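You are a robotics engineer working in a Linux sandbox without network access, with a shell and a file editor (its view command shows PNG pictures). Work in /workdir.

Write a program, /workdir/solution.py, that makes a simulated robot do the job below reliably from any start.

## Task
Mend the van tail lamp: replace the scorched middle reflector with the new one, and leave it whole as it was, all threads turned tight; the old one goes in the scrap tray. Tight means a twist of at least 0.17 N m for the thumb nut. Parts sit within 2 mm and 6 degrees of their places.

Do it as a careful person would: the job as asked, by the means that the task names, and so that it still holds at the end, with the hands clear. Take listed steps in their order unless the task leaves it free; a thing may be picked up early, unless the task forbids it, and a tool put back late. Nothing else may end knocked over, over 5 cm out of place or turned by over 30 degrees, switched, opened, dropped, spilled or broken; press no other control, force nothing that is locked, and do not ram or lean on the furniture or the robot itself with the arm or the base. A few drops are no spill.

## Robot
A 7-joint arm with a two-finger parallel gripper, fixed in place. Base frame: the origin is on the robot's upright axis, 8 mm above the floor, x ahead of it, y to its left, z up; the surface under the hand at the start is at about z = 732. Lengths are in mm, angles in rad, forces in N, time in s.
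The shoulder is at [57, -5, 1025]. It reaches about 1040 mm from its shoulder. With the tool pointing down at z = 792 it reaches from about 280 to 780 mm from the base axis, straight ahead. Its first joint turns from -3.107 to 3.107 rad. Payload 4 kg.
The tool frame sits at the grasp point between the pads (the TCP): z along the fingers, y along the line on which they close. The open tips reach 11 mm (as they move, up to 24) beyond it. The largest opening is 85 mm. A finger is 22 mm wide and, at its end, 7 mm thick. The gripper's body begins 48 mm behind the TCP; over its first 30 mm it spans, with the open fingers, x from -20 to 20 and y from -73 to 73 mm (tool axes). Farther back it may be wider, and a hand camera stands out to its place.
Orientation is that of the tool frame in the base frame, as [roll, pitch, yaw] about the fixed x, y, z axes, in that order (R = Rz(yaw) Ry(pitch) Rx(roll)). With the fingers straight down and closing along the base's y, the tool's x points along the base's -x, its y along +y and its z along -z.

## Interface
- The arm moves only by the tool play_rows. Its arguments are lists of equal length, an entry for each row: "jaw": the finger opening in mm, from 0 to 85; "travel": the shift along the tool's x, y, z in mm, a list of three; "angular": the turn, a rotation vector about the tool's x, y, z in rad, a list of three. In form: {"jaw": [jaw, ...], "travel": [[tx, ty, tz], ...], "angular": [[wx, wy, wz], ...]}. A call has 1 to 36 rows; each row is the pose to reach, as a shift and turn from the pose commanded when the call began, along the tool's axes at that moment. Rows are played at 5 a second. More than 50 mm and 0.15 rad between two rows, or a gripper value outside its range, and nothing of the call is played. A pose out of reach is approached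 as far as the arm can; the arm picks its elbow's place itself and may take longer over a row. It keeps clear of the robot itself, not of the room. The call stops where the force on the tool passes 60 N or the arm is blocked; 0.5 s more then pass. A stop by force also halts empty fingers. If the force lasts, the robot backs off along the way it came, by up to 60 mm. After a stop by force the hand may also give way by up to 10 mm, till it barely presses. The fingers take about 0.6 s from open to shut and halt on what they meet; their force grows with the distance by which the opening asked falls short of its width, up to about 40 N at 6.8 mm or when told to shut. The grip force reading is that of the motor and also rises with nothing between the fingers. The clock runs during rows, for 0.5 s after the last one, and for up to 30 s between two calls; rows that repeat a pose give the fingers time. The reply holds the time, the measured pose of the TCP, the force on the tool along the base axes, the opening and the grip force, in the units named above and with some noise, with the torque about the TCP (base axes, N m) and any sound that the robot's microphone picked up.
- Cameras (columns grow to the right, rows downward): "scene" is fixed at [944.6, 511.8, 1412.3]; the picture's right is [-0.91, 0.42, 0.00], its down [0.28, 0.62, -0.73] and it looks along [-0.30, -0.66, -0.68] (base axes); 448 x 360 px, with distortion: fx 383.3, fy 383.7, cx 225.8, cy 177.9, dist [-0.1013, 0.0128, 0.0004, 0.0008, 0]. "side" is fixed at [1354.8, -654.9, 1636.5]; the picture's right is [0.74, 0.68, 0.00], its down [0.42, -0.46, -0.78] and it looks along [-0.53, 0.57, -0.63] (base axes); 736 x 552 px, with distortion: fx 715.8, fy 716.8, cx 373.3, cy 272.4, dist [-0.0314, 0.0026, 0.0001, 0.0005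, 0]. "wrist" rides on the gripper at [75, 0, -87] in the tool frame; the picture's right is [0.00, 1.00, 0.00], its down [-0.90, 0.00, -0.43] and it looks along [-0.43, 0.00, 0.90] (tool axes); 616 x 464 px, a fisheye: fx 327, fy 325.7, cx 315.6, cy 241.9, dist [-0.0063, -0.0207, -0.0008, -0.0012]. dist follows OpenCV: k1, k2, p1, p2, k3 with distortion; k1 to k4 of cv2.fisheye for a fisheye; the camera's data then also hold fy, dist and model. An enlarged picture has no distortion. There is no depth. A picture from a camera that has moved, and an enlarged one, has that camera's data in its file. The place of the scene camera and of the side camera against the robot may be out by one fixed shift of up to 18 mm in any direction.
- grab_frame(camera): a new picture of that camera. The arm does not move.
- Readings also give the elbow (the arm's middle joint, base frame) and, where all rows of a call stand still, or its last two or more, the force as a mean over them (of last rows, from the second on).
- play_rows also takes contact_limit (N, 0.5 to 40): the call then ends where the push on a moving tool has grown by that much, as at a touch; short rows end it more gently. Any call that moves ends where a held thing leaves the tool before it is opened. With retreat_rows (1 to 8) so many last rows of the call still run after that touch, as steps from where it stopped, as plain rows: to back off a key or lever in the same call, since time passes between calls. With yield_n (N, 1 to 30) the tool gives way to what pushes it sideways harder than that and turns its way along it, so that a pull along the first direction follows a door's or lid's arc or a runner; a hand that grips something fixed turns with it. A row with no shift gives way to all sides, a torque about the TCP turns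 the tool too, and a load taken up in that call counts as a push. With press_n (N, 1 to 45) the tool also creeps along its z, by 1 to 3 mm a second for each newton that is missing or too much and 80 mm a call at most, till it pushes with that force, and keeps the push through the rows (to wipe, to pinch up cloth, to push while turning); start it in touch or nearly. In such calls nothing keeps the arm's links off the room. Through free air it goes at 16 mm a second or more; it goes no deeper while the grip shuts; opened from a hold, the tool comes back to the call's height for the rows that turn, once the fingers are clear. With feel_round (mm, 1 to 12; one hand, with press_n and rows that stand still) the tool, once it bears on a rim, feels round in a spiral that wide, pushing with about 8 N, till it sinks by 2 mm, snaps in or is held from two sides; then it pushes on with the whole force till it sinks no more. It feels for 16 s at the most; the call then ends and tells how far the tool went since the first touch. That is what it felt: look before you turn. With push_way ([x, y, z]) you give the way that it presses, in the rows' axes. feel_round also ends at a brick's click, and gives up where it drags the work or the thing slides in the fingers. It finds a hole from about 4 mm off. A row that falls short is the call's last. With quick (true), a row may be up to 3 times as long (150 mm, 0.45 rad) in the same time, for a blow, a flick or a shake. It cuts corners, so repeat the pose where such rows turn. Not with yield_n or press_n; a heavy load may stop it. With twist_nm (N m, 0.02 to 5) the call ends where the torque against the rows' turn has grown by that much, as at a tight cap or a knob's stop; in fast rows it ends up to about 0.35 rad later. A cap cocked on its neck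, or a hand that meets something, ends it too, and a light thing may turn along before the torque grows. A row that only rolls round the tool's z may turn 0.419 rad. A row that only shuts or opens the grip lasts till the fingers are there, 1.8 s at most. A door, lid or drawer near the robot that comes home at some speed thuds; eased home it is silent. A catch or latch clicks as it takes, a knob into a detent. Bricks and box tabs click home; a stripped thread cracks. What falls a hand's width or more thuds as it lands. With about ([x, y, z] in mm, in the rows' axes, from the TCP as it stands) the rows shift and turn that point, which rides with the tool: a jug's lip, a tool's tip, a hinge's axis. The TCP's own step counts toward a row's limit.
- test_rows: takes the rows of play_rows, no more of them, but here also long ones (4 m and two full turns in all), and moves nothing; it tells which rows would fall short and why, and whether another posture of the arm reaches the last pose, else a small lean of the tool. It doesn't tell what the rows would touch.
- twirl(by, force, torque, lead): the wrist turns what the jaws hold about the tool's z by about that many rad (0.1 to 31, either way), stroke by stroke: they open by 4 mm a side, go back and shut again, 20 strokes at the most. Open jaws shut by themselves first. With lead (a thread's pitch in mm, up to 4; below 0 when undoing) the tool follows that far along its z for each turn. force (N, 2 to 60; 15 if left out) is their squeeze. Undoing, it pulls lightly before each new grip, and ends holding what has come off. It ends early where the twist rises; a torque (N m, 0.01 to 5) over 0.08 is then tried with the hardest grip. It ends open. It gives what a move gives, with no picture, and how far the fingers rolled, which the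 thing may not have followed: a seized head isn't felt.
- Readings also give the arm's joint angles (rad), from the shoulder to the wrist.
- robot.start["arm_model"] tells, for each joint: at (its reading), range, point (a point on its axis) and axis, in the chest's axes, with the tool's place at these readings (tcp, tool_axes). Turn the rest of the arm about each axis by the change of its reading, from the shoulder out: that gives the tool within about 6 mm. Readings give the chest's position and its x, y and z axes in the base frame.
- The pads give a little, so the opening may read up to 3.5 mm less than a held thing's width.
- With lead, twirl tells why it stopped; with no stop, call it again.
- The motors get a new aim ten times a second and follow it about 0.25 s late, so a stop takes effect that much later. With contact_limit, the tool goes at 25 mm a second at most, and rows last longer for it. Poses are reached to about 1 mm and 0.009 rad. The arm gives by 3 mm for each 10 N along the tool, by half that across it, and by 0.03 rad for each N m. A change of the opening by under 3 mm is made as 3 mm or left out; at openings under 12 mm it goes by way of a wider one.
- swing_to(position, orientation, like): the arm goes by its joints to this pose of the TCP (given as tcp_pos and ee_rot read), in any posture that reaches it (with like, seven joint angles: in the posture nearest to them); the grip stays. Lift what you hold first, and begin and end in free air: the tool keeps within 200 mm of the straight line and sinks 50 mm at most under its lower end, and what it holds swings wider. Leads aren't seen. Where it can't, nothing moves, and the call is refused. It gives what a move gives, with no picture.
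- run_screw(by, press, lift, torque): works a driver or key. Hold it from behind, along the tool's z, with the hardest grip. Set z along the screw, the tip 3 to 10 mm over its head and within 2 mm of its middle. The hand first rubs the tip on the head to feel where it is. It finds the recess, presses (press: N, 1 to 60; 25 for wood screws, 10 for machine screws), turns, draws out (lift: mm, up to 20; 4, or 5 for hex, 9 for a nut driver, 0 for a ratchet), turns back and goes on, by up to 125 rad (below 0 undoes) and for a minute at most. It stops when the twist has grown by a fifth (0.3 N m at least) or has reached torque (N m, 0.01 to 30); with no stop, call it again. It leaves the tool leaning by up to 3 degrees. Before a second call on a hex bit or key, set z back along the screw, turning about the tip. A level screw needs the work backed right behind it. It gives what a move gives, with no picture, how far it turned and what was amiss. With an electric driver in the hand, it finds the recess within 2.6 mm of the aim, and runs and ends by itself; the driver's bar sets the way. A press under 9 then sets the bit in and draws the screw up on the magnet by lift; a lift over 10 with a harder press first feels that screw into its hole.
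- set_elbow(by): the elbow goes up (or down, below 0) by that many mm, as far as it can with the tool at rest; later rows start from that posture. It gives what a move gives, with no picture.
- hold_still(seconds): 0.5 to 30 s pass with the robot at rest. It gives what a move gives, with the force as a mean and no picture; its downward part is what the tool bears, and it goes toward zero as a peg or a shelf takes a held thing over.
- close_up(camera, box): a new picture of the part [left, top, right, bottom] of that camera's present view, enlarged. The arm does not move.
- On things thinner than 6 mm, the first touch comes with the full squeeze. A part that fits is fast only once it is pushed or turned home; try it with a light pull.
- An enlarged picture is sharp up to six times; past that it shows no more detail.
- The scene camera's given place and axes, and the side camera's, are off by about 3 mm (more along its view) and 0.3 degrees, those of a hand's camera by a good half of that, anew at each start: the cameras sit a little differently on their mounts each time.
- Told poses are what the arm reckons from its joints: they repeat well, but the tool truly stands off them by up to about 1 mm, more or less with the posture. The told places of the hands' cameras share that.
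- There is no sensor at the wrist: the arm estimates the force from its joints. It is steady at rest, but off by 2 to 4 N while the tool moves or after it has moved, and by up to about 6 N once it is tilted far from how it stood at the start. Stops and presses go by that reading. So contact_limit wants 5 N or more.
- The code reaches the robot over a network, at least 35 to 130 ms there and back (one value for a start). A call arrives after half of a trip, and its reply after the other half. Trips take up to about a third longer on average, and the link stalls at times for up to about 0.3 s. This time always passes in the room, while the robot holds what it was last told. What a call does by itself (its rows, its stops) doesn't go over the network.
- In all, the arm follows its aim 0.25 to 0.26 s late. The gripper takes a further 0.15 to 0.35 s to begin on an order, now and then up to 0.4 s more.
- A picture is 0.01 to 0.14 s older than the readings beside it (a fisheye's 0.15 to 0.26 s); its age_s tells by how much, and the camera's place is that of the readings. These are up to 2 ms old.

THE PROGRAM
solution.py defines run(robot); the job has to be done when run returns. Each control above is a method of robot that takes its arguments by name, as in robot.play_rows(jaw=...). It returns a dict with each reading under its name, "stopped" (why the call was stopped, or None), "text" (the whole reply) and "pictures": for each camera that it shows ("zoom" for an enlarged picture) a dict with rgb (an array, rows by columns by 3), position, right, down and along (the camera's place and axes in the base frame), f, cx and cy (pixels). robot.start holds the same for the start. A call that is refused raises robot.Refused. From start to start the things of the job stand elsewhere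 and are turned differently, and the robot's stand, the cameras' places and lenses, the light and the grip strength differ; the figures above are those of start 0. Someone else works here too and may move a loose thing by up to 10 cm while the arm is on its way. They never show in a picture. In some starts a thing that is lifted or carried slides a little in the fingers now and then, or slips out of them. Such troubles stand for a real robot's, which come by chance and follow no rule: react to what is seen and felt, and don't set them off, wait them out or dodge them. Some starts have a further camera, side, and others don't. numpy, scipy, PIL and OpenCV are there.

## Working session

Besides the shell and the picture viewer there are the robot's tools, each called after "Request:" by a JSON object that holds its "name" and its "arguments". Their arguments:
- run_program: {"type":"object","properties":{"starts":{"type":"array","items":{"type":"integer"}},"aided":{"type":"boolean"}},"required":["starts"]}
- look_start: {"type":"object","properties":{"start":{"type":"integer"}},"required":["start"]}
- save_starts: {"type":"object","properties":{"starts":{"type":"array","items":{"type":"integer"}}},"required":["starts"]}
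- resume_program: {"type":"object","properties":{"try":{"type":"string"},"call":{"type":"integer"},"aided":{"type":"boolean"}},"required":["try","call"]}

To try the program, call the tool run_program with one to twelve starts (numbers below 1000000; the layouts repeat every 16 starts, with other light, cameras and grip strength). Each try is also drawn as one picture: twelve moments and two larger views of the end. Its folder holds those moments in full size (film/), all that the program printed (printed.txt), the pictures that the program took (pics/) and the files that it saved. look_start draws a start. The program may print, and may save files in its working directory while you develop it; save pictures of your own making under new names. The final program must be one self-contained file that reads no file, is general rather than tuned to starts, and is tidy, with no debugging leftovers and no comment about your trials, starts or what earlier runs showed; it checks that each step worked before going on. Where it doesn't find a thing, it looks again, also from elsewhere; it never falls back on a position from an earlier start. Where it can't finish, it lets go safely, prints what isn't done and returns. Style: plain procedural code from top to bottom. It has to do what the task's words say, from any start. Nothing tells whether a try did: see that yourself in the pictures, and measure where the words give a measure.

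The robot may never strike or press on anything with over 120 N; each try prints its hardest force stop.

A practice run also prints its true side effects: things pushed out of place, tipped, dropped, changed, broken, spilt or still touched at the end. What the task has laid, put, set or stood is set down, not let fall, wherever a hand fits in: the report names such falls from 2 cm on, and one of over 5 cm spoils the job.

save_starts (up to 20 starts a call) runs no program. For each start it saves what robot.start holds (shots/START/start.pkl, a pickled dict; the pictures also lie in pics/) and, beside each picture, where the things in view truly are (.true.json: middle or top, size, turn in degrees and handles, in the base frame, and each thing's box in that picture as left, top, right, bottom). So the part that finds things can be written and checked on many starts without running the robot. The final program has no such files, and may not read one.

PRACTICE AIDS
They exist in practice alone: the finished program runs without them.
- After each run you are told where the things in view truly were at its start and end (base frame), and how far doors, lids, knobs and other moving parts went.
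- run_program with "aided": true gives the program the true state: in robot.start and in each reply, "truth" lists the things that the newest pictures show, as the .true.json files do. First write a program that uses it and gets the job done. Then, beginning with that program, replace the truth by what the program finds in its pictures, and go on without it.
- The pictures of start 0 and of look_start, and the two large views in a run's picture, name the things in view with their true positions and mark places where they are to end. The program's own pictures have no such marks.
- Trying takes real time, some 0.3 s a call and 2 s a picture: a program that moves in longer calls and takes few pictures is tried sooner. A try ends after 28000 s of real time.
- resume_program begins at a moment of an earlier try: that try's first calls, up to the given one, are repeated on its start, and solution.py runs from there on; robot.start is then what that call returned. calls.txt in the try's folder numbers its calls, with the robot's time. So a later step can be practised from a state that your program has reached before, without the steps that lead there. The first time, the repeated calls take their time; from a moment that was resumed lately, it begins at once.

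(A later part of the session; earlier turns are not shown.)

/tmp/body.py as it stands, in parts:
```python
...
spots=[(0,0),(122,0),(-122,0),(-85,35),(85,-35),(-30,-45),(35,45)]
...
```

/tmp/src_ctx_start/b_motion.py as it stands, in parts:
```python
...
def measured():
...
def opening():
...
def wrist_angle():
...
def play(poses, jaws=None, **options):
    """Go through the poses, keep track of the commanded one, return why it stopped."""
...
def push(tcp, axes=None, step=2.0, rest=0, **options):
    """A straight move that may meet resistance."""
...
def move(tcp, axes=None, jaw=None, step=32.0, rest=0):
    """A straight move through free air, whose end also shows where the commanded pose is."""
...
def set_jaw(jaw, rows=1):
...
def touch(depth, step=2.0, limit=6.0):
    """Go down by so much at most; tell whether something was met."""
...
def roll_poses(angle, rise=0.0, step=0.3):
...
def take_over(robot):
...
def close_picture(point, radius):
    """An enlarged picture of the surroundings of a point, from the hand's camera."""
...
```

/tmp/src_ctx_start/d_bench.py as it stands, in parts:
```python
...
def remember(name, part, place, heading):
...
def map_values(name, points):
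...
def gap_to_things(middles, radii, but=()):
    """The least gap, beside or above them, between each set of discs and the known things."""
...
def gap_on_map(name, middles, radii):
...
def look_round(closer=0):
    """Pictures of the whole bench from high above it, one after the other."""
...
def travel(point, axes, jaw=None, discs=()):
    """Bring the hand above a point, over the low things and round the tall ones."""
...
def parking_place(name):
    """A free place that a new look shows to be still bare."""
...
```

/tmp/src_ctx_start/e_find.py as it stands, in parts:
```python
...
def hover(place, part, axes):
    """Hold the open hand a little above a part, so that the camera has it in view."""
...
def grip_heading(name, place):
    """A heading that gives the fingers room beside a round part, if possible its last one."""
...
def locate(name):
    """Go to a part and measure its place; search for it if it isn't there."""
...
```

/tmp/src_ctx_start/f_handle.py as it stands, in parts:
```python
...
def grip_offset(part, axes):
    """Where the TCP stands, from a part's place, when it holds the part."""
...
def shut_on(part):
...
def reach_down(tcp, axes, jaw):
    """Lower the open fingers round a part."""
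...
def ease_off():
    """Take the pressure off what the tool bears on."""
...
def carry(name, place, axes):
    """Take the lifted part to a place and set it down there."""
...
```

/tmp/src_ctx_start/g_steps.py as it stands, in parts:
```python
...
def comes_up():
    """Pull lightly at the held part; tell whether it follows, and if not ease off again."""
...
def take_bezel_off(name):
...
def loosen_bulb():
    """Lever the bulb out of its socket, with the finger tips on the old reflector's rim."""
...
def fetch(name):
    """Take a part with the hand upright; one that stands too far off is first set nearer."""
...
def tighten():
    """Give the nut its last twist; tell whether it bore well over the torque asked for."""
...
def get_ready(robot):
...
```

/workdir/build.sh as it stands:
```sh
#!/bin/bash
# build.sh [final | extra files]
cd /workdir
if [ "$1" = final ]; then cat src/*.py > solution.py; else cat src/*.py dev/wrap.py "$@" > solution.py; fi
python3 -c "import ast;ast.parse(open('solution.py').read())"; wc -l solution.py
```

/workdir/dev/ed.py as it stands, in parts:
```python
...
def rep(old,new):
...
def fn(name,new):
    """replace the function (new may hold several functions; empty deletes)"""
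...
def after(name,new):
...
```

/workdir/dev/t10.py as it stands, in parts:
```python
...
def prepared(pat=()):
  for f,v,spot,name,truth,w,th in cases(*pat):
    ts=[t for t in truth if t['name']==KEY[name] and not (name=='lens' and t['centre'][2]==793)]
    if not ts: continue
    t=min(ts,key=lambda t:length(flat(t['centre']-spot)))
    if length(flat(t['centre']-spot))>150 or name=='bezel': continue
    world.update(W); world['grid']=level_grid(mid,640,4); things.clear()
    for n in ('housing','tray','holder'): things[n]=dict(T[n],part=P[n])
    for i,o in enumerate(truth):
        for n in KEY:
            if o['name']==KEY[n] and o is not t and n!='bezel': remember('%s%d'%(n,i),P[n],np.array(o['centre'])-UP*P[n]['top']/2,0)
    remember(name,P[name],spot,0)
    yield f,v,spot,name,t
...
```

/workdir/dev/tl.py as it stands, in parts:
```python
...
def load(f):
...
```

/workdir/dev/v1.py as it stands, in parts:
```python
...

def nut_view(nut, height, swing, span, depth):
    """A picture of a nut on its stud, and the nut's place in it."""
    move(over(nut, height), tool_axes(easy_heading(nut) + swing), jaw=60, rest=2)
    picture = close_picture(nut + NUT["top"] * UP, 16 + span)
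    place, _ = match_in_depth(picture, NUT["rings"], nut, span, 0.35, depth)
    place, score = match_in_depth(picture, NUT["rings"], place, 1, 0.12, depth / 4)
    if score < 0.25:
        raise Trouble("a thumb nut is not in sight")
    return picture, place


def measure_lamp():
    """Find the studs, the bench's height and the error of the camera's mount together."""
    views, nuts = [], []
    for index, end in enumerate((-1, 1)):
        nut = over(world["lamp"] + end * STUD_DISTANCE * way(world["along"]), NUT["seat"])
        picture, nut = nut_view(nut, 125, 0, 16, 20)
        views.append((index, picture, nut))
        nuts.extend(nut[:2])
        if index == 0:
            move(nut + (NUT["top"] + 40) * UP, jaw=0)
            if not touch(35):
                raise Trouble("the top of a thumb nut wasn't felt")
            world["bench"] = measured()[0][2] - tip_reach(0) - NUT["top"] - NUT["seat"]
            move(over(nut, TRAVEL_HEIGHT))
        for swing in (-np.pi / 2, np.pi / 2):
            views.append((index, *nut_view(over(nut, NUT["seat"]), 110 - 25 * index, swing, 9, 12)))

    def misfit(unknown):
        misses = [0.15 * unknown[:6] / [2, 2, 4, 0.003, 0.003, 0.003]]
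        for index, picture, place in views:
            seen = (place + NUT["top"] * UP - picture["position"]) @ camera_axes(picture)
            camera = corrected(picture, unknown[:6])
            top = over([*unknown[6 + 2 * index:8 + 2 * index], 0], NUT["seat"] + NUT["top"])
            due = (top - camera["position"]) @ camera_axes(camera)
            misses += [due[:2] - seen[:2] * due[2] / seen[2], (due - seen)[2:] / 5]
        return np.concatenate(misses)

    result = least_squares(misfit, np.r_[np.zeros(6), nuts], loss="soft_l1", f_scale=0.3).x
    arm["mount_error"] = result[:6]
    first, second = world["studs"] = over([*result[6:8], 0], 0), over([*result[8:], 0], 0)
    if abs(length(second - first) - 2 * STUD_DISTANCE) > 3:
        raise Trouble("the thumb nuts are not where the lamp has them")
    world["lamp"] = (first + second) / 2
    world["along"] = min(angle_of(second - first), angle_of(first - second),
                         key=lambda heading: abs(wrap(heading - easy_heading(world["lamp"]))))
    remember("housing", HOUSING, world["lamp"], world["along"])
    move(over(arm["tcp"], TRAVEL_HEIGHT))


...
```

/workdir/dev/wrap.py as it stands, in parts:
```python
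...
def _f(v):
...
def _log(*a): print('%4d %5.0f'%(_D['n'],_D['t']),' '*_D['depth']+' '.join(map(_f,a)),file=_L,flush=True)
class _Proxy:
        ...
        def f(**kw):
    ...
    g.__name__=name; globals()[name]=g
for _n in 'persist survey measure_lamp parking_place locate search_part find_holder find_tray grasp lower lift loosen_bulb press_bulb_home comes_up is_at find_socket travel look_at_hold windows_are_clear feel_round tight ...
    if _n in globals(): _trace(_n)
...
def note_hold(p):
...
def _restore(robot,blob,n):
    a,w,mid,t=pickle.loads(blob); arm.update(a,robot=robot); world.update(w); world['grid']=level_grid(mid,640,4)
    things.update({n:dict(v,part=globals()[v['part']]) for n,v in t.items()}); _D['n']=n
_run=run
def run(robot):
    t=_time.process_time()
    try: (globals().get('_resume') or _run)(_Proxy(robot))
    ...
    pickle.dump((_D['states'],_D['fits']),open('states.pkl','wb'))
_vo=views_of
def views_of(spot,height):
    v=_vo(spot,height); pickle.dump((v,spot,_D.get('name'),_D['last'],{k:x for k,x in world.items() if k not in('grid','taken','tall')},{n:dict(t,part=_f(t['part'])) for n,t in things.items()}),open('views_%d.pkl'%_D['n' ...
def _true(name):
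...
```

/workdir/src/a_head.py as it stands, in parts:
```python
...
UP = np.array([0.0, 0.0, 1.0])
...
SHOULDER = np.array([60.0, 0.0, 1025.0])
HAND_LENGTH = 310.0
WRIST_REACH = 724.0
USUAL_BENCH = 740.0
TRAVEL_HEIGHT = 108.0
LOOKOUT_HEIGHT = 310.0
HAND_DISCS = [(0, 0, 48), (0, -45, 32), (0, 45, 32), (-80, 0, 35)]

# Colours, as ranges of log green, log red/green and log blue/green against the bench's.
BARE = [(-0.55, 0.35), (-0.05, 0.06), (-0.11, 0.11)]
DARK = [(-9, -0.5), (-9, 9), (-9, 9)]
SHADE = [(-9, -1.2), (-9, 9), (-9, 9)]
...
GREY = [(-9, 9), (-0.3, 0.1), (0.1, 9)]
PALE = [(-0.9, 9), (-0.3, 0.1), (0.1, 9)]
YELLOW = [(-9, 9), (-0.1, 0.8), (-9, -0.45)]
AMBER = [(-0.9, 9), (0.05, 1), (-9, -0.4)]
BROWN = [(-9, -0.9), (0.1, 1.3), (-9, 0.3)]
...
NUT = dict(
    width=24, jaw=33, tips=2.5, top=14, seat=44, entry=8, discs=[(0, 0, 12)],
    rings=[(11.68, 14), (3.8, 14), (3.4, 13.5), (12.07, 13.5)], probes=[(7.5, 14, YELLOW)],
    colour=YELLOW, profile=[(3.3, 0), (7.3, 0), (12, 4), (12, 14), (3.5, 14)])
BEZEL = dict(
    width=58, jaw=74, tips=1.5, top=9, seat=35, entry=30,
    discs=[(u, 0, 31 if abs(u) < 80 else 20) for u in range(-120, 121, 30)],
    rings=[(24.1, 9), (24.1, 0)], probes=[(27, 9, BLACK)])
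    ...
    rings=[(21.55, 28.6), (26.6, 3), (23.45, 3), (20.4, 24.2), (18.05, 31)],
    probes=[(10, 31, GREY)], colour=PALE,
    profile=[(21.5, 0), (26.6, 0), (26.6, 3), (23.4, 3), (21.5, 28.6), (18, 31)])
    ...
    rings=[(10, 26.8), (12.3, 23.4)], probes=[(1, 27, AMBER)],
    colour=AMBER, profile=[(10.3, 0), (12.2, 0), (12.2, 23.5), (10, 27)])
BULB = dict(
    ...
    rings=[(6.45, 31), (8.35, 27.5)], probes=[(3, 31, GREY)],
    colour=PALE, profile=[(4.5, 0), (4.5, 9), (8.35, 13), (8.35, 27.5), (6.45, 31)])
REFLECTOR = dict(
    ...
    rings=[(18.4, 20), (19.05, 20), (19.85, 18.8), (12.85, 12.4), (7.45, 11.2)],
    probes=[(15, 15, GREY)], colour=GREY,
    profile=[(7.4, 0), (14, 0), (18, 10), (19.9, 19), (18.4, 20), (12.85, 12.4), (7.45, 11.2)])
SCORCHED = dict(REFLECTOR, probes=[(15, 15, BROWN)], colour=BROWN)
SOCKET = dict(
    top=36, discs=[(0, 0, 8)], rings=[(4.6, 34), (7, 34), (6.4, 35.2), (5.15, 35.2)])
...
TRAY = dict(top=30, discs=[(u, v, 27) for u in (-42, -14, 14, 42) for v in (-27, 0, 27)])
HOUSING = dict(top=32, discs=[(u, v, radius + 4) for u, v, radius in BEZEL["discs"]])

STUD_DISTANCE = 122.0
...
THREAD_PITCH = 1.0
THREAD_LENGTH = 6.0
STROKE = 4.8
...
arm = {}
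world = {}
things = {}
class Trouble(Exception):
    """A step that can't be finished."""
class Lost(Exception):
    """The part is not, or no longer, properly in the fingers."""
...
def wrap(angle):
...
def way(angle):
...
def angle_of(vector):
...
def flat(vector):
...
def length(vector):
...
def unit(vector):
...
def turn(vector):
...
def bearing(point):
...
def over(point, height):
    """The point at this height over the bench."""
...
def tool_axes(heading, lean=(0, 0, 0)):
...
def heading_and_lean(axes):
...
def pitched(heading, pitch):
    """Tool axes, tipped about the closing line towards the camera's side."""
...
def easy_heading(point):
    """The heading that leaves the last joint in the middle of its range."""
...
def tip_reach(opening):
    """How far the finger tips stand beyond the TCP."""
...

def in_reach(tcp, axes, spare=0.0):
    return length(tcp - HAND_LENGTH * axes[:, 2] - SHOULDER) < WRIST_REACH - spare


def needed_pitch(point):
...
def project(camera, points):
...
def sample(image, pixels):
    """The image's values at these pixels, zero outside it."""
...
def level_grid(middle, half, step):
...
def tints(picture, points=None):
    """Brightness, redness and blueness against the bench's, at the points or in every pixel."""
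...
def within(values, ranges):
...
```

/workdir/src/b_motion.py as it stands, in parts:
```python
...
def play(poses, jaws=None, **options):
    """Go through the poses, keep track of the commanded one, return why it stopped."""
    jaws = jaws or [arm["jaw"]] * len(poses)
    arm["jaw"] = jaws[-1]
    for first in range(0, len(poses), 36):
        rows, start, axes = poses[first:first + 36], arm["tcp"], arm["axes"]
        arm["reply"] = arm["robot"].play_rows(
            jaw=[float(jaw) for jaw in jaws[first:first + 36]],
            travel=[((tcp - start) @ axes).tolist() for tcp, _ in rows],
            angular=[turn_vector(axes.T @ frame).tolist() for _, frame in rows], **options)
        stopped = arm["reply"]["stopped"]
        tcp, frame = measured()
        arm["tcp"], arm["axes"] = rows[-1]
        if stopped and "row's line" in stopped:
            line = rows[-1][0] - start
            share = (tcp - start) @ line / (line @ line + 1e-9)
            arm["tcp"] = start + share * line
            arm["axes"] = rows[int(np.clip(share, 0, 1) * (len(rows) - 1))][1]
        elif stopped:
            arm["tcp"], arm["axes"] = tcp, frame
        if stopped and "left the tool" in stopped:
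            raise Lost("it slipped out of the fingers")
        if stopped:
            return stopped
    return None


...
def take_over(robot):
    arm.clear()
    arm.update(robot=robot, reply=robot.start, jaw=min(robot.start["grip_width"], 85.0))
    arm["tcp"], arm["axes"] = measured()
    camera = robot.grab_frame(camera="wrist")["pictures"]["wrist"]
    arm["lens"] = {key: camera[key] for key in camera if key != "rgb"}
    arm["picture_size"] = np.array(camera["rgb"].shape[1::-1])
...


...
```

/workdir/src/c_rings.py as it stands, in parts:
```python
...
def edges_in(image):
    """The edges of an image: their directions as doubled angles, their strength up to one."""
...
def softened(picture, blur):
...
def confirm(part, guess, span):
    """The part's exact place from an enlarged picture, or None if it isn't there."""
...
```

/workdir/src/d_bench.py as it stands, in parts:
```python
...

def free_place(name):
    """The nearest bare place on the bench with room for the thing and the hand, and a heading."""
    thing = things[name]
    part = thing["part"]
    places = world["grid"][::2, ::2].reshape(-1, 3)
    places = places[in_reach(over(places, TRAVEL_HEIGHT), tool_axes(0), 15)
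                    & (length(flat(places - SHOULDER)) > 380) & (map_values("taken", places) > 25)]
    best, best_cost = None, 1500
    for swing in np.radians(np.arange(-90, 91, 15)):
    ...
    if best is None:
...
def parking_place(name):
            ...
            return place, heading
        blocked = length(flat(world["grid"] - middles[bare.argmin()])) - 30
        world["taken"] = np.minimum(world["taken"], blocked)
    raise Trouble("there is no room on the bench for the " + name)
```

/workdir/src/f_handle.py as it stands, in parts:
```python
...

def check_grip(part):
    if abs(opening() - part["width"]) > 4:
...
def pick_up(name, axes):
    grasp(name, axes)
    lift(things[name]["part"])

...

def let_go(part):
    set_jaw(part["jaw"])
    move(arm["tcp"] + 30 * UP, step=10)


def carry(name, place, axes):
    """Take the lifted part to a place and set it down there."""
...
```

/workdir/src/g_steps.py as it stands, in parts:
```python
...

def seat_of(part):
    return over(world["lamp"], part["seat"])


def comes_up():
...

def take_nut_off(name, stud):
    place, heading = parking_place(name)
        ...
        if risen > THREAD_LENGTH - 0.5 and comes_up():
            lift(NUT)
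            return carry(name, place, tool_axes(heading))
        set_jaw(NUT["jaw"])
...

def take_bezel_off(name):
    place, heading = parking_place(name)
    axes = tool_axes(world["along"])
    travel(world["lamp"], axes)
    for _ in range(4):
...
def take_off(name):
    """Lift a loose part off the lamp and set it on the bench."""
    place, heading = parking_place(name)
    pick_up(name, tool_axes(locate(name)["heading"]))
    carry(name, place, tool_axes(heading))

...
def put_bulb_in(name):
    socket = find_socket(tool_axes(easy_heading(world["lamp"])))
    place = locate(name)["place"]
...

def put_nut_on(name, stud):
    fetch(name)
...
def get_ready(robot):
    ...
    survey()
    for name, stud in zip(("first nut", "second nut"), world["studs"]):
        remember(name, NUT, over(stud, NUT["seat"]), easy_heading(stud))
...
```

```bash
cd /workdir && cat > src/f_recover.py <<'EOF'


# ----------------------------------------------------- parts that have fallen

def views_of(spot, radius):
    """Enlarged pictures of a spot from four sides."""
    places = over(world["grid"].reshape(-1, 3), TRAVEL_HEIGHT)
    places = places[in_reach(places, tool_axes(0), 5) & (map_values("tall", places) > 80)]
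    tcp = places[length(flat(places - spot)).argmin()]
    headings = easy_heading(tcp) + np.array([-2.2, -0.75, 0.75, 2.2])
    travel(tcp, tool_axes(headings[0]), jaw=85)
    views = []
    for heading in headings:
        move(tcp, tool_axes(heading), rest=2)
        views.append(close_picture(spot, radius))
    return views


def colour_mask(part, picture):
    values = tints(picture)
    return np.float32(np.any([within(values, colour) for colour in part["colours"]], 0))


def is_vacant(name, points, margin):
    """Whether the points lie outside all the other things, so that this part may be there."""
    gap = gap_to_things(points[..., None, :], 0, but=[name, "tray", "bezel"])
    return (gap > margin) & (map_values("tall", points) > 0)


def likely_spots(name, views, middle, span):
    """Points in space at which the views agree on a part's colour, the best first."""
    part = things[name]["part"]
    cells = level_grid(over(middle, 0), span, 4)[:, :, None] + np.arange(6, 80, 6)[:, None] * UP
    votes = 0
    for view in views:
        mask = colour_mask(part, view)
        votes = votes + sample(np.dstack([mask, 1 - mask]), project(view, cells))
    share = votes[..., 0] / (votes.sum(-1) + 0.5) * is_vacant(name, cells, 4)
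    scores = ndimage.gaussian_filter(share ** 2, part["width"] / np.array([16, 16, 24]))
    peaks = (scores == ndimage.maximum_filter(scores, 13)) & (scores > 0.05)
    return list(cells[peaks][np.argsort(-scores[peaks])])


def model_edges(part, axes, sights):
    """Points on the edges of a part about its middle, their tangents, and whether they show."""
    profile = np.array(part["profile"]) - [0, part["top"] / 2]
    normals = np.vstack([[0, -1], np.diff(profile, axis=0)[:, ::-1] * [1, -1], [0, 1]])
    spokes = way(np.arange(0.2, 6.28, np.pi / 7))
    rings, faces = (pairs[:, :1, None] * spokes + pairs[:, 1:, None] * UP for pairs in (profile, normals))
    radii, heights = profile[:profile[:, 1].argmax() + 1].T
    sides = [(0, side * np.interp(height, heights, radii), height) for side in (-1, 1)
             for height in np.arange(heights[0] + 1, heights[-1], 2)]
    points = np.vstack([*rings, sides])
    tangents = np.vstack([np.cross(UP, spokes)] * len(rings) + [UP] * len(sides))
    across = unit(np.cross(axes, sights))
    frames = np.stack([np.cross(across, axes), across, axes], 1)
    facing = np.einsum("fki,nij,nj->nfk", faces, frames, sights, optimize=True) > 0
    shown = (facing[:, 1:] | facing[:, :-1]).reshape(len(axes), -1)
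    return points @ frames, tangents @ frames, np.c_[shown, np.ones((len(axes), len(sides)))]


def overlap(mask, pixels):
    """How well the patch that the pixels span agrees with a mask."""
    patch = cv2.fillConvexPoly(0 * mask, cv2.convexHull(np.int32(16 * pixels)), 1, shift=4)
    shared = (patch * mask).sum()
    return shared / (patch.sum() + 0.3 * (mask.sum() - shared) + 1)


def pose_scores(part, view, blur, middles, axes):
    """How well the edges and colours of a view suit the part in each of these poses."""
    points, tangents, shown = model_edges(part, axes, view["position"] - middles)
    pixels = project(view, middles[:, None] + points)
    runs = unit(project(view, middles[:, None] + points + tangents) - pixels) @ [1, 1j]
    edges = (sample(cv2.GaussianBlur(view["edges"], (0, 0), blur), pixels) @ [1, 1j] * runs ** 2).real
    mask = view["mask"][::8, ::8].copy()
    return np.average(edges, 1, shown) * [0.2 + overlap(mask, patch / 8) for patch in pixels]


def fit_pose(part, views, spots):
    """The middle and axis of a part near one of the spots that suit the views best, and how well."""
    scale = views[0]["f"] / length(spots[0] - views[0]["position"])
    for view in views:
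        field = edges_in(softened(view, 0.3 * scale))
        view.update(edges=np.float32(np.dstack([field.real, field.imag])), mask=colour_mask(part, view))
    dice = np.random.default_rng(0)
    middles, axes = np.repeat(spots, 120, 0), unit(dice.normal(size=(120 * len(spots), 3)))
    for spread in 4 * 0.85 ** np.arange(20):
        shakes = dice.normal(size=(2, len(axes), max(800 // len(axes), 10), 3)) * spread
        shakes[:, :, 0] = 0
        middles, axes = middles[:, None] + shakes[0], unit(axes[:, None] + shakes[1] / 14)
        scores = np.mean([pose_scores(part, view, 0.5 * spread * scale, *np.reshape([middles, axes], (2, -1, 3)))
                          for view in views], 0).reshape(len(axes), -1)
        kept = np.argsort(-scores.max(1))[:max(int(0.7 * len(axes)), 12)]
        middles, axes = middles[kept, scores[kept].argmax(1)], axes[kept, scores[kept].argmax(1)]
    return middles[0], axes[0], scores.max()
EOF
python3 - <<'EOF'
exec(open('dev/ed.py').read())
rep('colour=YELLOW,','colours=[YELLOW],');rep('GREY)], colour=PALE,','GREY)], colours=[PALE],');rep('colour=AMBER,','colours=[AMBER],')
rep('    colour=PALE, profile=[(4.5','    colours=[PALE, YELLOW], profile=[(4.5');rep('colour=GREY,','colours=[GREY],');rep('colour=BROWN)','colours=[BROWN])')
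s=open('dev/wrap.py').read()
s=s.replace("def views_of(spot,height):\n    v=_vo(spot,height);","def views_of(spot,radius):\n    v=_vo(spot,radius);")
s+='''def _dump_round():
    v=list(look_round()); pickle.dump((v,_D['truth']),open('round_%d.pkl'%_D['n'],'wb'))
'''
open('dev/wrap.py','w').write(s)
EOF
cat /tmp/body.py; python3 - <<'EOF'
import pickle,numpy as np
st,_=pickle.load(open('/workdir/runs/024_start7311/states.pkl','rb'))
a,W,mid,T=pickle.loads(st[236])
for n,t in T.items(): print(n,t)
print({k:v for k,v in W.items() if k not in('taken','tall')})
print(_[0][1], )
EOF
python3 -c "
from PIL import Image;import glob
print({Image.open(f).size for f in glob.glob('/workdir/runs/024_start7311/pics/*zoom*')[:20] if f.endswith('g')})"
```

```text
import os
rng=np.random.default_rng(int.from_bytes(os.urandom(4),'little'))
A,B=way(world['along']),way(world['along']+np.pi/2)
spots=[(0,0),(122,0),(-122,0),(-85,35),(85,-35),(-30,-45),(35,45)]
order=rng.permutation(7)
for k,name in enumerate(('bulb','new reflector','hood','lens','first nut','second nut','old reflector','bezel')):
  try:
    _D['name']=name; part=things[name]['part']; t=locate(name); p=t['place']
    pick_up(name,stance(p,t['heading']))
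    u,v=(spots[order[k]] if k<7 else (0,0))+rng.normal(0,4 if k<7 else 25,2)
    place=world['lamp']+u*A+v*B; h=easy_heading(place)+rng.uniform(-1.5,1.5) if k<7 else world['along']+rng.normal(0,0.2)
    travel(place,pitched(h,rng.uniform(-.3,.5) if k<7 else 0)); set_jaw(part['width']+14,3)
    del things[name]
    views_of(place,140 if k<7 else 200); print(name,_f(place),_true(name))
  except Lost as e:
    print(name,e); let_go(part)
housing {'part': 'HOUSING', 'place': array([ 352.97125264, -560.7594859 ,  744.99361282]), 'heading': np.float64(0.7392666861268367)}
tray {'part': 'TRAY', 'place': array([ 586.48999023, -415.38546753,  744.99361282]), 'heading': np.float64(0.7354397913505973)}
holder {'part': 'HOLDER', 'place': array([ 208.98469373, -774.01214986,  744.99361282]), 'heading': np.float64(-2.398422892305347)}
new reflector {'part': 'REFLECTOR', 'place': array([  59.48469373, -545.01214986,  744.99361282]), 'heading': np.float64(1.5698508320722397)}
first nut {'part': 'NUT', 'place': array([ 200.97125264, -584.7594859 ,  744.99361282]), 'heading': np.float64(2.1380696126613934)}
second nut {'part': 'NUT', 'place': array([ 384.97125264, -416.7594859 ,  744.99361282]), 'heading': np.float64(2.24599880147879)}
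bezel {'part': 'BEZEL', 'place': array([ 264.97125264, -448.7594859 ,  744.99361282]), 'heading': np.float64(0.7392666861268367)}
lens {'part': 'LENS', 'place': array([ 160.97125264, -640.7594859 ,  744.99361282]), 'heading': np.float64(0.7392666861268367)}
hood {'part': 'HOOD', 'place': array([ 456.97125264, -384.7594859 ,  744.99361282]), 'heading': np.float64(0.7392666861268367)}
old reflector {'part': 'SCORCHED', 'place': array([ 578.66602504, -409.50758925,  748.99361282]), 'heading': np.float64(2.306236118145494)}
bulb {'part': 'BULB', 'place': array([ 226.65169359, -756.69709164,  751.99361282]), 'heading': np.float64(1.7879446779554975)}
{'bench': np.float64(744.9936128221394), 'lamp': array([ 352.97125264, -560.7594859 ,  744.99361282]), 'along': np.float64(0.7392666861268367), 'studs': (array([ 262.76715109, -643.00269044,  744.99361282]), array([ 443.1753542 , -478.51628136,  744.99361282])), 'hole': array([ 227.48469373, -757.01214986,  744.99361282])}
{'position': array([ 286.5, -714.8,  952.8]), 'right': array([-0.9528, -0.3037,  0.0015]), 'down': array([-0.2738,  0.861 ,  0.4286]), 'along': array([-0.1315,  0.408 , -0.9035]), 'f': 1610.7, 'cx': 310.7, 'cy': 299.5, 'age_s': 0.159}
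{(616, 616)}
```

```bash
cd /workdir && grep -h "left the tool" runs/02*/log.txt | cut -c1-220 | head; python3 -c "
import json,glob
for t in json.load(open(glob.glob('/workdir/shots/0/pics/*side*.true.json')[0])): print({k:v for k,v in t.items() if k!='box'})" 2>&1 | cut -c1-200
```

```text
 449   710    . play 1 (701.9 -77.8 88.4) e (5.3 -0.5 9.8) h1.498/0.004 F [-4.30 -0.80 6.30] Mz -0.04 w 0.00 g 35.30 j7 -1.54  STOP stopped in row 1: the held thing left the tool; the commanded pose is 
 173   378   . play 11 conta=9 (706.4 -35.7 77.3) e (0.5 -0.1 -20.0) h1.536/0.000 F [-1.00 -0.10 2.10] Mz -0.14 w 45.10 g 28.60 j7 -1.68  STOP stopped in row 6: the held thing left the tool; the commanded pose is 
 368   670   . play 20 conta=6.0 (743.3 -38.2 65.5) e (0.9 -0.2 9.8) h-1.669/0.005 F [1.40 0.90 1.10] Mz -0.09 w 46.10 g 37.50 j7 1.38  STOP stopped in row 19: the held thing left the tool; the commanded pose is
 399   713   . play 4 (654.2 62.6 108.8) e (0.8 0.6 0.8) h-3.048/0.002 F [0.20 1.00 -0.70] Mz 0.14 w 0.00 g 34.80 j7 -0.07  STOP stopped in row 4: the held thing left the tool; the commanded pose is 
 352   639  . play 6 conta=8 (387.3 -417.3 39.3) e (1.9 -0.1 13.5) h2.252/0.004 F [0.40 -0.20 5.00] Mz -0.07 w 35.30 g 0.60 j7 -0.13  STOP stopped in row 5: the held thing left the tool; the commanded pose is 
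Traceback (most recent call last):
  File "<string>", line 3, in <module>
    for t in json.load(open(glob.glob('/workdir/shots/0/pics/*side*.true.json')[0])): print({k:v for k,v in t.items() if k!='box'})
                                                                                                            ^^^^^^^
AttributeError: 'str' object has no attribute 'items'
```

```bash
cd /workdir && python3 -c "
import json,glob
d=json.load(open(glob.glob('/workdir/shots/0/pics/*side*.true.json')[0]))
for k,v in d.items():
  if isinstance(v,list):
    for t in v: print({k:v for k,v in t.items() if k!='box'})" 2>&1 | cut -c1-170
python3 - <<'EOF'
exec(open('dev/ed.py').read())
rep('''HAND_DISCS = [(0, 0, 48), (0, -45, 32), (0, 45, 32), (-80, 0, 35)]
''','''HAND_DISCS = [(0, 0, 48), (0, -45, 32), (0, 45, 32), (-80, 0, 35)]
HAND_BALLS = [(0, -52, -45, 24), (0, 52, -45, 24), (78, 0, -95, 28),
              (0, 0, -95, 45), (0, 0, -170, 50), (0, 0, -250, 50)]
PITCH_RANGE = np.array([-0.66, 0.91])
''')
rep('''HOUSING = dict(top=32, discs=[(u, v, radius + 4) for u, v, radius in BEZEL["discs"]])
''','''PLATE = dict(top=10, discs=[(u, v, 27) for u in range(-135, 136, 30) for v in (-25, 25)])
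HOUSING = dict(top=32, discs=[(u, v, radius + 4) for u, v, radius in BEZEL["discs"]])
FITTINGS = dict(top=65, discs=[(-122, 0, 3), (-60, 0, 24), (60, 0, 24), (122, 0, 3)])
''')
rep('''    remember("housing", HOUSING, world["lamp"], world["along"])
''','''    for name, part in (("plate", PLATE), ("housing", HOUSING), ("fittings", FITTINGS)):
        remember(name, part, world["lamp"], world["along"])
''')
rep('''    first, second = world["studs"] = over([*result[6:8], 0], 0), over([*result[8:], 0], 0)
''','''    first, second = over([*result[6:8], 0], 0), over([*result[8:], 0], 0)
    world["studs"] = {"first nut": first, "second nut": second}
''')
rep('''            move(nut + (NUT["top"] + 40) * UP, jaw=0)
            if not touch(35):
                raise Trouble("the top of a thumb nut wasn't felt")
            world["bench"] = measured()[0][2] - tip_reach(0) - NUT["top"] - NUT["seat"]
            move(over(nut, TRAVEL_HEIGHT))
''','''            world["bench"] = feel_nut(nut) - NUT["seat"]
''')
after('nut_view','''
def feel_nut(nut):
    """Touch a nut on its stud with the shut fingers; give the level of its underside."""
    move(nut + (NUT["top"] + 40) * UP, tool_axes(easy_heading(nut)), jaw=0)
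    if not touch(35):
        raise Trouble("the top of a thumb nut wasn't felt")
    level = measured()[0][2] - tip_reach(0) - NUT["top"]
    move(over(nut, TRAVEL_HEIGHT))
    return level
''')
rep('''            raise Lost("it slipped out of the fingers")''','''            arm["load"] = None
            raise Lost("it slipped out of the fingers")''')
rep('''reply=robot.start, jaw=min(robot.start["grip_width"], 85.0))''','''reply=robot.start, jaw=min(robot.start["grip_width"], 85.0), load=None)''')
rep('''def free_place(name):''','''def bare_places():
    places = world["grid"][::2, ::2].reshape(-1, 3)
    return places[in_reach(over(places, TRAVEL_HEIGHT), tool_axes(0), 15)
                  & (length(flat(places - SHOULDER)) > 380) & (map_values("taken", places) > 25)]


def mark_taken(point):
    world["taken"] = np.minimum(world["taken"], length(flat(world["grid"] - point)) - 30)


def free_place(name):''')
rep('''    part = thing["part"]
    places = world["grid"][::2, ::2].reshape(-1, 3)
    places = places[in_reach(over(places, TRAVEL_HEIGHT), tool_axes(0), 15)
                    & (length(flat(places - SHOULDER)) > 380) & (map_values("taken", places) > 25)]
''','''    part, places = thing["part"], bare_places()
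''')
rep('''        blocked = length(flat(world["grid"] - middles[bare.argmin()])) - 30
        world["taken"] = np.minimum(world["taken"], blocked)
''','''        mark_taken(middles[bare.argmin()])
''')
fn('lift','''
def lift(name):
    """Raise the held part out of its seat, gently."""
    part = things[name]["part"]
    goal = arm["tcp"] + (part["entry"] + 12) * UP
    for _ in range(2):
        if not push(goal, step=4, contact_limit=9):
            check_grip(part)
            arm["load"] = name
            return
    raise Lost("it is stuck")
''')
rep('''    lift(things[name]["part"])''','''    lift(name)''')
rep('''            lift(NUT)
''','''            lift(name)
''')
fn('check_grip','''
def has_grip(part):
    widest = max(part["width"], 2 * max(part["rings"])[0])
    return part["width"] - 4 < opening() < widest + 4


def check_grip(part):
    if not has_grip(part):
        raise Lost("the fingers are %.0f mm apart" % opening())
''')
fn('let_go','''
def let_go(part):
    arm["load"] = None
    set_jaw(part["jaw"])
    move(arm["tcp"] + 30 * UP, step=10)
''')
fn('persist','''
def set_down(name, place, axes):
    """Put the held part on the bench by feel, however it sits in the fingers."""
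    part = things[name]["part"]
    travel(place - axes @ arm["hold"], axes, discs=part["discs"])
    remember(name, part, place, heading_and_lean(axes)[0])
    touch(TRAVEL_HEIGHT, step=3)
    ease_off()
    let_go(part)


def free_hand():
    """Set aside what the fingers still carry, let go of anything else, and draw back."""
    if arm["load"] and opening() > 5:
        place, heading = free_place(arm["load"])
        set_down(arm["load"], place, pitched(heading, length(heading_and_lean(arm["axes"])[1])))
    elif opening() > arm["jaw"] + 5:
        set_jaw(min(opening() + 14, 85))
    arm["load"] = None
    push(arm["tcp"] + 20 * UP, step=10)
''')
rep('but=[name, "tray", "bezel"])','but=[name, "tray", "bezel", "fittings"])')
after('fit_pose','''
def pose_at(name, spot, radius):
    """The middle and axis of a part that lies about this spot, or None."""
    part = things[name]["part"]
    noted = things[name]["place"] + part["top"] / 2 * UP
    views = views_of(spot, radius + part["width"] / 2)
    spots = likely_spots(name, views, spot, radius)[:2] + [noted] * int(length(noted - spot) < radius)
    if not spots:
        return None
    middle, axis, score = fit_pose(part, views, spots)
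    if score > 0.2 and (length(middle - noted) < 12 or is_vacant(name, middle, 0)):
        return middle, axis
    return None


def find_fallen(name):
    """The middle and axis of a part, looked for under the hand and then all over the bench."""
    spot = things[name]["place"] + things[name]["part"]["top"] / 2 * UP
    pose = pose_at(name, spot if length(flat(spot - arm["tcp"])) < 50 else over(arm["tcp"], 15), 32)
    if pose:
        return pose
    spots = likely_spots(name, list(look_round()), world["lamp"], 500)[:5]
    return next(filter(None, (pose_at(name, spot, 24) for spot in spots)), None)


def hand_cost(name, tcps, frames):
    """A cost for poses of the open hand that crowd other things or strain the arm."""
    jaw = things[name]["part"]["jaw"]
    balls = np.array(HAND_BALLS + [(0, side * (jaw / 2 + 5), 12, 9) for side in (-1, 1)])
    bottoms = tcps[..., None, :] + balls[:, :3] @ np.swapaxes(frames, -1, -2) - balls[:, 3:] * UP
    gap = np.minimum(gap_to_things(bottoms, balls[:, 3], but=[name]), gap_on_map("tall", bottoms, balls[:, 3]))
    inward = (frames[..., 2] * way(bearing(tcps))).sum(-1) < -0.35
    return 4 * np.maximum(8 - gap, 0) ** 2 + 1e5 * (inward | ~in_reach(over(tcps, TRAVEL_HEIGHT), frames))


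def roomy_place(name, near):
    """A bare place at which the hand can lean to either side, and its heading there."""
    places = bare_places()
    cost = length(flat(places - near))
    for side in (-np.pi / 2, np.pi / 2):
        for pitch in PITCH_RANGE:
            frames = turn((easy_heading(places) + side)[:, None] * UP) @ pitched(0, pitch)
            cost = cost + hand_cost(name, over(places, 10) - 22 * frames[..., 2], frames)
    room = np.minimum(gap_to_things(places[:, None], 0, but=[name]), map_values("taken", places))
    place = places[(cost + np.maximum(60 - room, 0) ** 2).argmin()]
    return place, easy_heading(place) + np.pi / 2


def righting_grips(name, middle, axis):
    """Ways to take a fallen part and turn it, each as cost, TCP, tool axes and last pitch."""
    part = things[name]["part"]
    floor = min((height - part["top"] / 2) * axis[2] - radius * length(flat(axis))
                for radius, height in part["profile"])
    aim = middle + 0.15 * part["top"] * axis
    aim[2] = max(aim[2] - 9, middle[2] + floor + 2, world["bench"] + 2)
    for heading in angle_of(axis) + np.radians(np.arange(0, 360, 15)):
        if abs(axis @ way(heading + np.pi / 2)) > 0.15 or abs(wrap(heading - easy_heading(aim))) > 2.7:
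            continue
        for pitch in (0, *PITCH_RANGE, *PITCH_RANGE / 2):
            axes = pitched(heading, pitch)
            aside = np.clip(16 * pitch, -11, 11)
            tcp = (aim + (11 - abs(aside)) * abs(np.sin(pitch)) * UP
                   + axes @ [aside, 0, -tip_reach(part["width"])])
            for rest in np.arange(-3, 4) * np.pi / 2:
                due = pitch + rest - np.arctan2(axis @ way(heading), axis[2])
                last = np.clip(due, *PITCH_RANGE)
                if abs(last - due) < 0.3:
                    cost = 150 * abs(wrap(rest)) + 30 * abs(pitch) + 200 * abs(last - due)
                    yield cost + hand_cost(name, tcp, axes), tcp, axes, last


def stand_up(name):
    """Find a round part that may have fallen, and turn it by stages until it stands."""
    part = things[name]["part"]
    for _ in range(6):
        pose = find_fallen(name)
        if pose is None:
            return
        middle, axis = pose
        base, noted = middle - part["top"] / 2 * axis, things[name]["place"]
        if axis[2] > 0.97 and length(base - noted) < 4:
            return
        if axis[2] > 0.97 and base[2] < world["bench"] + 3:
            return remember(name, part, over(base, 0), grip_heading(name, base))
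        cost, tcp, axes, pitch = min(righting_grips(name, middle, axis), key=lambda grip: grip[0])
        if cost > 1e5:
            raise Trouble("the %s has fallen out of the arm's reach" % name)
        place, heading = roomy_place(name, middle)
        travel(tcp, axes, part["jaw"] + 2)
        touch(arm["tcp"][2] - tcp[2], step=5, limit=8)
        ease_off()
        shut_on(part)
        note_hold(middle)
        lift(name)
        set_down(name, place, pitched(heading, pitch))
    raise Trouble("the %s can't be stood up" % name)


def settle_bezel(name):
    """Feel for a bezel that fell on the lamp and ease it into its seat, or find it on the bench."""
    if length(flat(arm["tcp"] - world["lamp"])) < 60:
        axes = tool_axes(world["along"])
        travel(world["lamp"], axes, jaw=85)
        for height in (28, 14, 0):
            place = seat_of(BEZEL) + height * UP
            push(place + grip_offset(BEZEL, axes), step=5, contact_limit=8)
            set_jaw(0)
            if has_grip(BEZEL):
                remember(name, BEZEL, seat_of(BEZEL), world["along"])
                note_hold(place)
                lift(name)
                return carry(name, seat_of(BEZEL), axes)
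            set_jaw(85)
    locate(name)


def persist(step, name):
    """Do a step with a part; whenever the part is lost, find it and begin the step anew."""
    for attempt in range(7):
        try:
            if attempt:
                free_hand()
                (settle_bezel if name == "bezel" else stand_up)(name)
            return step(name)
        except Lost as loss:
            print("The %s has to be taken again: %s." % (name, loss))
    raise Trouble("the %s can't be handled" % name)
''')
fn('in_reach','''
def in_reach(tcp, axes, spare=0.0):
    return length(tcp - HAND_LENGTH * axes[..., 2] - SHOULDER) < WRIST_REACH - spare
''')
fn('seat_of','''
def is_on_lamp(name):
    return things[name]["place"][2] > world["bench"] + 15
''')
after('remember','''
def seat_of(part):
    return over(world["lamp"], part["seat"])
''')
fn('take_nut_off','''
def take_nut_off(name):
    if not is_on_lamp(name):
        return
    stud = world["studs"][name]
    place, heading = parking_place(name)
    axes = tool_axes(easy_heading(stud) - STROKE / 2)
    tcp = over(stud, NUT["seat"]) + grip_offset(NUT, axes)
    travel(tcp, axes)
    reach_down(tcp, axes, NUT["jaw"])
    risen = 0.0
    for _ in range(16):
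        shut_on(NUT)
        rise = min(STROKE / (2 * np.pi) * THREAD_PITCH, THREAD_LENGTH - risen)
        risen += rise
        if play(roll_poses(STROKE, rise), twist_nm=1.5):
            raise Trouble("the %s is seized" % name)
        things[name]["place"] = over(stud, NUT["seat"] + risen)
        note_hold(things[name]["place"])
        if risen > THREAD_LENGTH - 0.5 and comes_up():
            lift(name)
            return carry(name, place, tool_axes(heading))
        set_jaw(NUT["jaw"])
        play(roll_poses(-STROKE))
    raise Trouble("the %s doesn't come off" % name)
''')
rep('''def take_bezel_off(name):
''','''def take_bezel_off(name):
    if not is_on_lamp(name):
        return
''')
rep('''    """Lift a loose part off the lamp and set it on the bench."""
''','''    """Lift a loose part off the lamp and set it on the bench."""
    if not is_on_lamp(name):
        return
''')
rep('''    locate(name)
    loosen_bulb()
    place = locate(name)["place"]
''','''    locate(name)
    if is_on_lamp(name):
        loosen_bulb()
    place = locate(name)["place"]
''')
rep('''    part = things[name]["part"]
    fetch(name)
    carry(name, seat_of(part)''','''    part = things[name]["part"]
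    if part is BEZEL and is_on_lamp(name):
        return
    fetch(name)
    carry(name, seat_of(part)''')
fn('find_socket','''
def find_socket():
    if "socket" not in world:
        hover(world["lamp"], SOCKET, tool_axes(easy_heading(world["lamp"])))
        world["socket"] = confirm(SOCKET, world["lamp"], 3)
    if world["socket"] is None:
        raise Trouble("the bulb socket is not clear")
    return world["socket"]
''')
rep('find_socket(tool_axes(easy_heading(world["lamp"])))','find_socket()')
fn('put_nut_on','''
def put_nut_on(name):
    stud = world["studs"][name]
    start = over(stud, NUT["seat"] + THREAD_LENGTH)
    axes = tool_axes(easy_heading(stud) + STROKE / 2)
    if is_on_lamp(name):
        travel(stud, axes)
    else:
        fetch(name)
        carry(name, start, axes)
    reach_down(start + grip_offset(NUT, axes), axes, NUT["jaw"])
    sunk = 0.0
    for _ in range(16):
        shut_on(NUT)
        sink = min(STROKE / (2 * np.pi) * THREAD_PITCH, THREAD_LENGTH - sunk)
        sunk += sink
        seated = play(roll_poses(-STROKE, -sink), twist_nm=0.2)
        set_jaw(NUT["jaw"])
        if seated:
            play(roll_poses(1.3 - wrist_angle()))
            if tighten():
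                break
        play(roll_poses(STROKE))
    else:
        raise Trouble("the %s doesn't get tight" % name)
    let_go(NUT)
    seat = things[name]["place"] = over(stud, NUT["seat"])
    if feel_nut(seat) > seat[2] + 2:
        raise Trouble("the %s has jammed above its seat" % name)
''')
rep('''zip(("first nut", "second nut"), world["studs"]):''','''world["studs"].items():''')
fn('run','''
STEPS = [
    (take_nut_off, "second nut"), (take_nut_off, "first nut"), (take_bezel_off, "bezel"),
    (take_off, "lens"), (take_off, "hood"), (take_bulb_out, "bulb"), (scrap, "old reflector"),
    (put_on, "new reflector"), (put_bulb_in, "bulb"), (put_on, "hood"), (put_on, "lens"),
    (put_on, "bezel"), (put_nut_on, "first nut"), (put_nut_on, "second nut")]


def run(robot):
    world.clear()
    things.clear()
    world["bench"] = USUAL_BENCH
    take_over(robot)
    left = list(STEPS)
    try:
        get_ready(robot)
        while left:
            persist(*left[0])
            left.pop(0)
        print("The lamp is whole again, with its new reflector; the old one is in the scrap tray.")
    except (Trouble, Lost, robot.Refused) as trouble:
        print("Stopped, as %s." % trouble)
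        print("Not done:", ", ".join("%s (%s)" % (step.__name__.replace("_", " "), name) for step, name in left))
    try:
        free_hand()
    except (Trouble, Lost, robot.Refused) as trouble:
        print("The hand can't be drawn clear, as %s." % trouble)
''')
s=open('dev/wrap.py').read()
s=s.replace("recover stand_up set_back","stand_up settle_bezel set_down free_hand pose_at find_fallen feel_nut roomy_place")
s=s.replace("_D['n']=n\n","""_D['n']=n
    if isinstance(world['studs'],tuple): world['studs']=dict(zip(('first nut','second nut'),world['studs']))
    for name, part in (("plate", PLATE), ("fittings", FITTINGS)): remember(name, part, world["lamp"], world["along"])
""")
s=s[:s.index('_vo=views_of')]+'''_KEY={'first nut':'thumb nut','second nut':'thumb nut','bezel':'lamp bezel','lens':'lamp lens','hood':'amber bulb hood','bulb':'bulb','old reflector':'scorched middle reflector','new reflector':'reflector'}
def _true(name,r=150):
    return [(_f(np.array(t['centre'])),t['tilt']) for t in _D['last'] if t['name']==_KEY[name] and length(flat(t['centre']-arm['tcp']))<r]
_ls=likely_spots
def likely_spots(name,views,middle,span):
    pickle.dump((views,middle,span,name,_D['last'],_D['truth'],{k:(np.float16(x) if k in('taken','tall') else x) for k,x in world.items() if k!='grid'},world['grid'][160,160],{n:dict(t,part=[k for k,v in globals().items() if v is t['part'] and k.isupper()][0]) for n,t in things.items()}),open('look_%d.pkl'%_D['n'],'wb'))
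    r=_ls(name,views,middle,span); _log('=spots',r,str(_true(name,900))); return r
_fp=fit_pose
def fit_pose(*a):
    r=_fp(*a); _log('=fit',r[0],'tilt',np.degrees(np.arccos(r[1][2])),'score',r[2]); return r
'''
open('dev/wrap.py','w').write(s)
EOF
cat > /tmp/body.py <<'EOF'
import os
rng=np.random.default_rng(int.from_bytes(os.urandom(4),'little'))
A,B=way(world['along']),way(world['along']+np.pi/2)
for name,u,h in (('bulb',0,75),('first nut',-122,85),('hood',0,90),('second nut',122,85),('new reflector',0,80),('lens',0,95)):
  try:
    part=things[name]['part']; fetch(name)
    place=world['lamp']+(u+rng.normal(0,4))*A+rng.choice([-1,1])*rng.uniform(5,12)*B
    travel(place,tool_axes(world['along'])); move(over(place,h+10)); set_jaw(part['width']+14,5); arm['load']=None
    stand_up(name); print(name,_f(things[name]),_true(name))
  except (Lost,Trouble) as e:
    print(name,repr(e)); free_hand()
EOF
python3 mkres.py 024_start7311 236 /tmp/body.py
```

```text
{'name': 'reflector', 'centre': [894.0, 112.0, 742.0], 'size': [40.0, 40.0, 20.0], 'yaw': 61.0, 'tilt': 0, 'foot_top_z': [732.0, 752.0]}
{'name': 'amber bulb hood', 'centre': [714.0, 32.0, 778.0], 'size': [25.0, 25.0, 27.0], 'yaw': 93.0, 'tilt': 0, 'foot_top_z': [765.0, 792.0]}
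{'name': 'lamp lens', 'centre': [718.0, -28.0, 780.0], 'size': [53.0, 53.0, 33.0], 'yaw': 93.0, 'tilt': 0, 'foot_top_z': [764.0, 797.0]}
{'name': 'lamp lens', 'centre': [714.0, 32.0, 780.0], 'size': [53.0, 53.0, 33.0], 'yaw': 93.0, 'tilt': 0, 'foot_top_z': [764.0, 797.0]}
{'name': 'lamp lens', 'centre': [711.0, 92.0, 780.0], 'size': [53.0, 53.0, 33.0], 'yaw': 93.0, 'tilt': 0, 'foot_top_z': [764.0, 797.0]}
{'name': 'lamp bezel', 'centre': [714.0, 32.0, 771.0], 'size': [278.0, 58.0, 9.0], 'yaw': 93.0, 'tilt': 0, 'foot_top_z': [767.0, 776.0]}
{'name': 'thumb nut', 'centre': [722.0, -90.0, 783.0], 'size': [24.0, 24.0, 14.0], 'yaw': 93.0, 'tilt': 0, 'foot_top_z': [776.0, 790.0]}
{'name': 'thumb nut', 'centre': [707.0, 154.0, 783.0], 'size': [24.0, 24.0, 14.0], 'yaw': 93.0, 'tilt': 0, 'foot_top_z': [776.0, 790.0]}
{'name': 'scorched middle reflector', 'centre': [714.0, 32.0, 764.0], 'size': [40.0, 40.0, 20.0], 'yaw': 93.0, 'tilt': 0, 'foot_top_z': [754.0, 774.0]}
{'name': 'lamp scrap', 'top': [681.0, -240.0, 736.0], 'size': [124.0, 94.0], 'yaw': 93.0}
{'name': 'leaflet', 'centre': [412.0, -8.0, 864.0], 'size': [420.0, 193.0, 265.0], 'yaw': 100.0, 'tilt': 0, 'foot_top_z': [732.0, 997.0]}
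{'name': 'bulb holder', 'centre': [639.0, 278.0, 740.0], 'size': [100.0, 50.0, 16.0], 'yaw': 93.0, 'tilt': 0, 'foot_top_z': [732.0, 748.0]}
1712 solution.py
[36, 83, 129, 147, 165, 183, 215, 236, 255, 296, 314, 332, 348, 402]
```

Request:
{"name": "resume_program", "arguments": {"try": "024_start7311", "call": 236, "aided": true}}

```text
start 7311: the program ran to its end; ended at 545 s after 60 calls; force stops 0; side effects: none; picture: runs/029_start7311/film.png
truly, at the start (base frame, mm): reflector middle [59.0, -546.0, 754.0], turned 139.0 degrees; amber bulb hood middle [353.0, -561.0, 791.0], turned -138.0 degrees; lamp lens middle [397.0, -520.0, 793.0], turned -138.0 degrees; lamp lens middle [353.0, -561.0, 793.0], turned -138.0 degrees; lamp lens middle [309.0, -601.0, 793.0], turned -138.0 degrees; lamp bezel middle [353.0, -561.0, 784.0], turned -138.0 degrees; thumb nut middle [443.0, -478.0, 795.0], turned -138.0 degrees; thumb nut middle [263.0, -643.0, 795.0], turned -138.0 degrees; scorched middle reflector middle [353.0, -561.0, 776.0], turned -138.0 degrees; lamp scrap top [586.0, -415.0, 748.0], turned -138.0 degrees
truly, at the end (base frame, mm): reflector middle [59.0, -546.0, 754.0], turned 139.0 degrees; amber bulb hood middle [457.0, -384.0, 758.0], turned -138.0 degrees; lamp lens middle [397.0, -520.0, 793.0], turned -138.0 degrees; lamp lens middle [160.0, -641.0, 761.0], turned -138.0 degrees; lamp lens middle [309.0, -601.0, 793.0], turned -138.0 degrees; lamp bezel middle [265.0, -449.0, 749.0], turned -138.0 degrees; bulb middle [198.0, -564.0, 753.0], turned 107.0 degrees; thumb nut middle [385.0, -417.0, 751.0], turned 118.0 degrees; thumb nut middle [201.0, -585.0, 751.0], turned 138.0 degrees; scorched middle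 reflector middle [578.0, -409.0, 758.0], turned -48.0 degrees; lamp scrap top [586.0, -415.0, 748.0], turned -138.0 degrees; scrap tray middle [586.0, -415.0, 759.0], turned -138.0 degrees; leaflet middle [589.0, -757.0, 877.0], turned -124.0 degrees
^^^^^^^^^^^^^^^^^^^^^^^^^^^^^^^^^^^^^^^^^^^^
  File "solution.py", line 1694, in likely_spots
    r=_ls(name,views,middle,span); _log('=spots',r,str(_true(name,900))); return r
  File "solution.py", line 1139, in likely_spots
    votes = votes + sample(np.dstack([mask, 1 - mask]), project(view, cells))
                    ~~~~~~^^^^^^^^^^^^^^^^^^^^^^^^^^^^^^^^^^^^^^^^^^^^^^^^^^^
  File "solution.py", line 218, in sample
    values = cv2.remap(image, grid, None, cv2.INTER_LINEAR)
cv2.error: OpenCV(4.12.0) /io/opencv/modules/imgproc/src/imgwarp.cpp:1713: error: (-215:Assertion failed) dst.cols < SHRT_MAX && dst.rows < SHRT_MAX && src.cols < SHRT_MAX && src.rows < SHRT_MAX in function 'remap'
```

```bash
cd /workdir && python3 - <<'EOF'
exec(open('dev/ed.py').read())
rep('level_grid(over(middle, 0), span, 4)[:, :, None] + np.arange(6, 80, 6)[:, None] * UP','np.array([level_grid(over(middle, height), span, 4) for height in range(6, 80, 6)])')
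rep('np.array([16, 16, 24])','np.array([24, 16, 16])')
EOF
python3 mkres.py 024_start7311 236 /tmp/body.py; grep -v " \. " runs/029*/log.txt | cut -c1-200 | sed -n 8,24p
```

```text
1712 solution.py
[36, 83, 129, 147, 165, 183, 215, 236, 255, 296, 314, 332, 348, 402]
 237   459   TRUTH lamp bezel (265.0 -449.0 4.0) yaw -138.00 tilt 0
 237   459   TRUTH bulb (227.0 -757.0 22.0) yaw -154.00 tilt 2
 237   459   TRUTH thumb nut (385.0 -417.0 6.0) yaw 118.00 tilt 0
 237   459   TRUTH thumb nut (201.0 -585.0 6.0) yaw 137.00 tilt 0
 237   459   TRUTH scorched middle reflector (578.0 -409.0 13.0) yaw -48.00 tilt 0
 237   459   TRUTH lamp scrap (586.0 -415.0 3.0) yaw -138.00 tilt None
 237   459   TRUTH scrap tray (586.0 -415.0 14.0) yaw -138.00 tilt 0
 237   459   TRUTH leaflet (589.0 -757.0 132.0) yaw -124.00 tilt 0
 237   459   TRUTH parts box (970.0 -525.0 49.0) yaw -138.00 tilt 0
 237   459   =best_stopover [(402.1 -540.7 108.0) 2.05] 
 238   461   TRUTH bulb holder (209.0 -773.0 7.0) yaw -138.00 tilt 0
 241   464  =match_rings [(227.1 -756.8 7.0) 0.49] err bulb [0.1 0.2]
 241   464 <locate (227.1 -756.8 7.0)h1.79
 241   464 >parking_place bulb
 241   464  >travel (113.0 -688.8 0.0) h1.003/0.000
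 242   466   =best_stopover None 
 244   468 <parking_place [(113.0 -688.8 0.0) 1.00]
```

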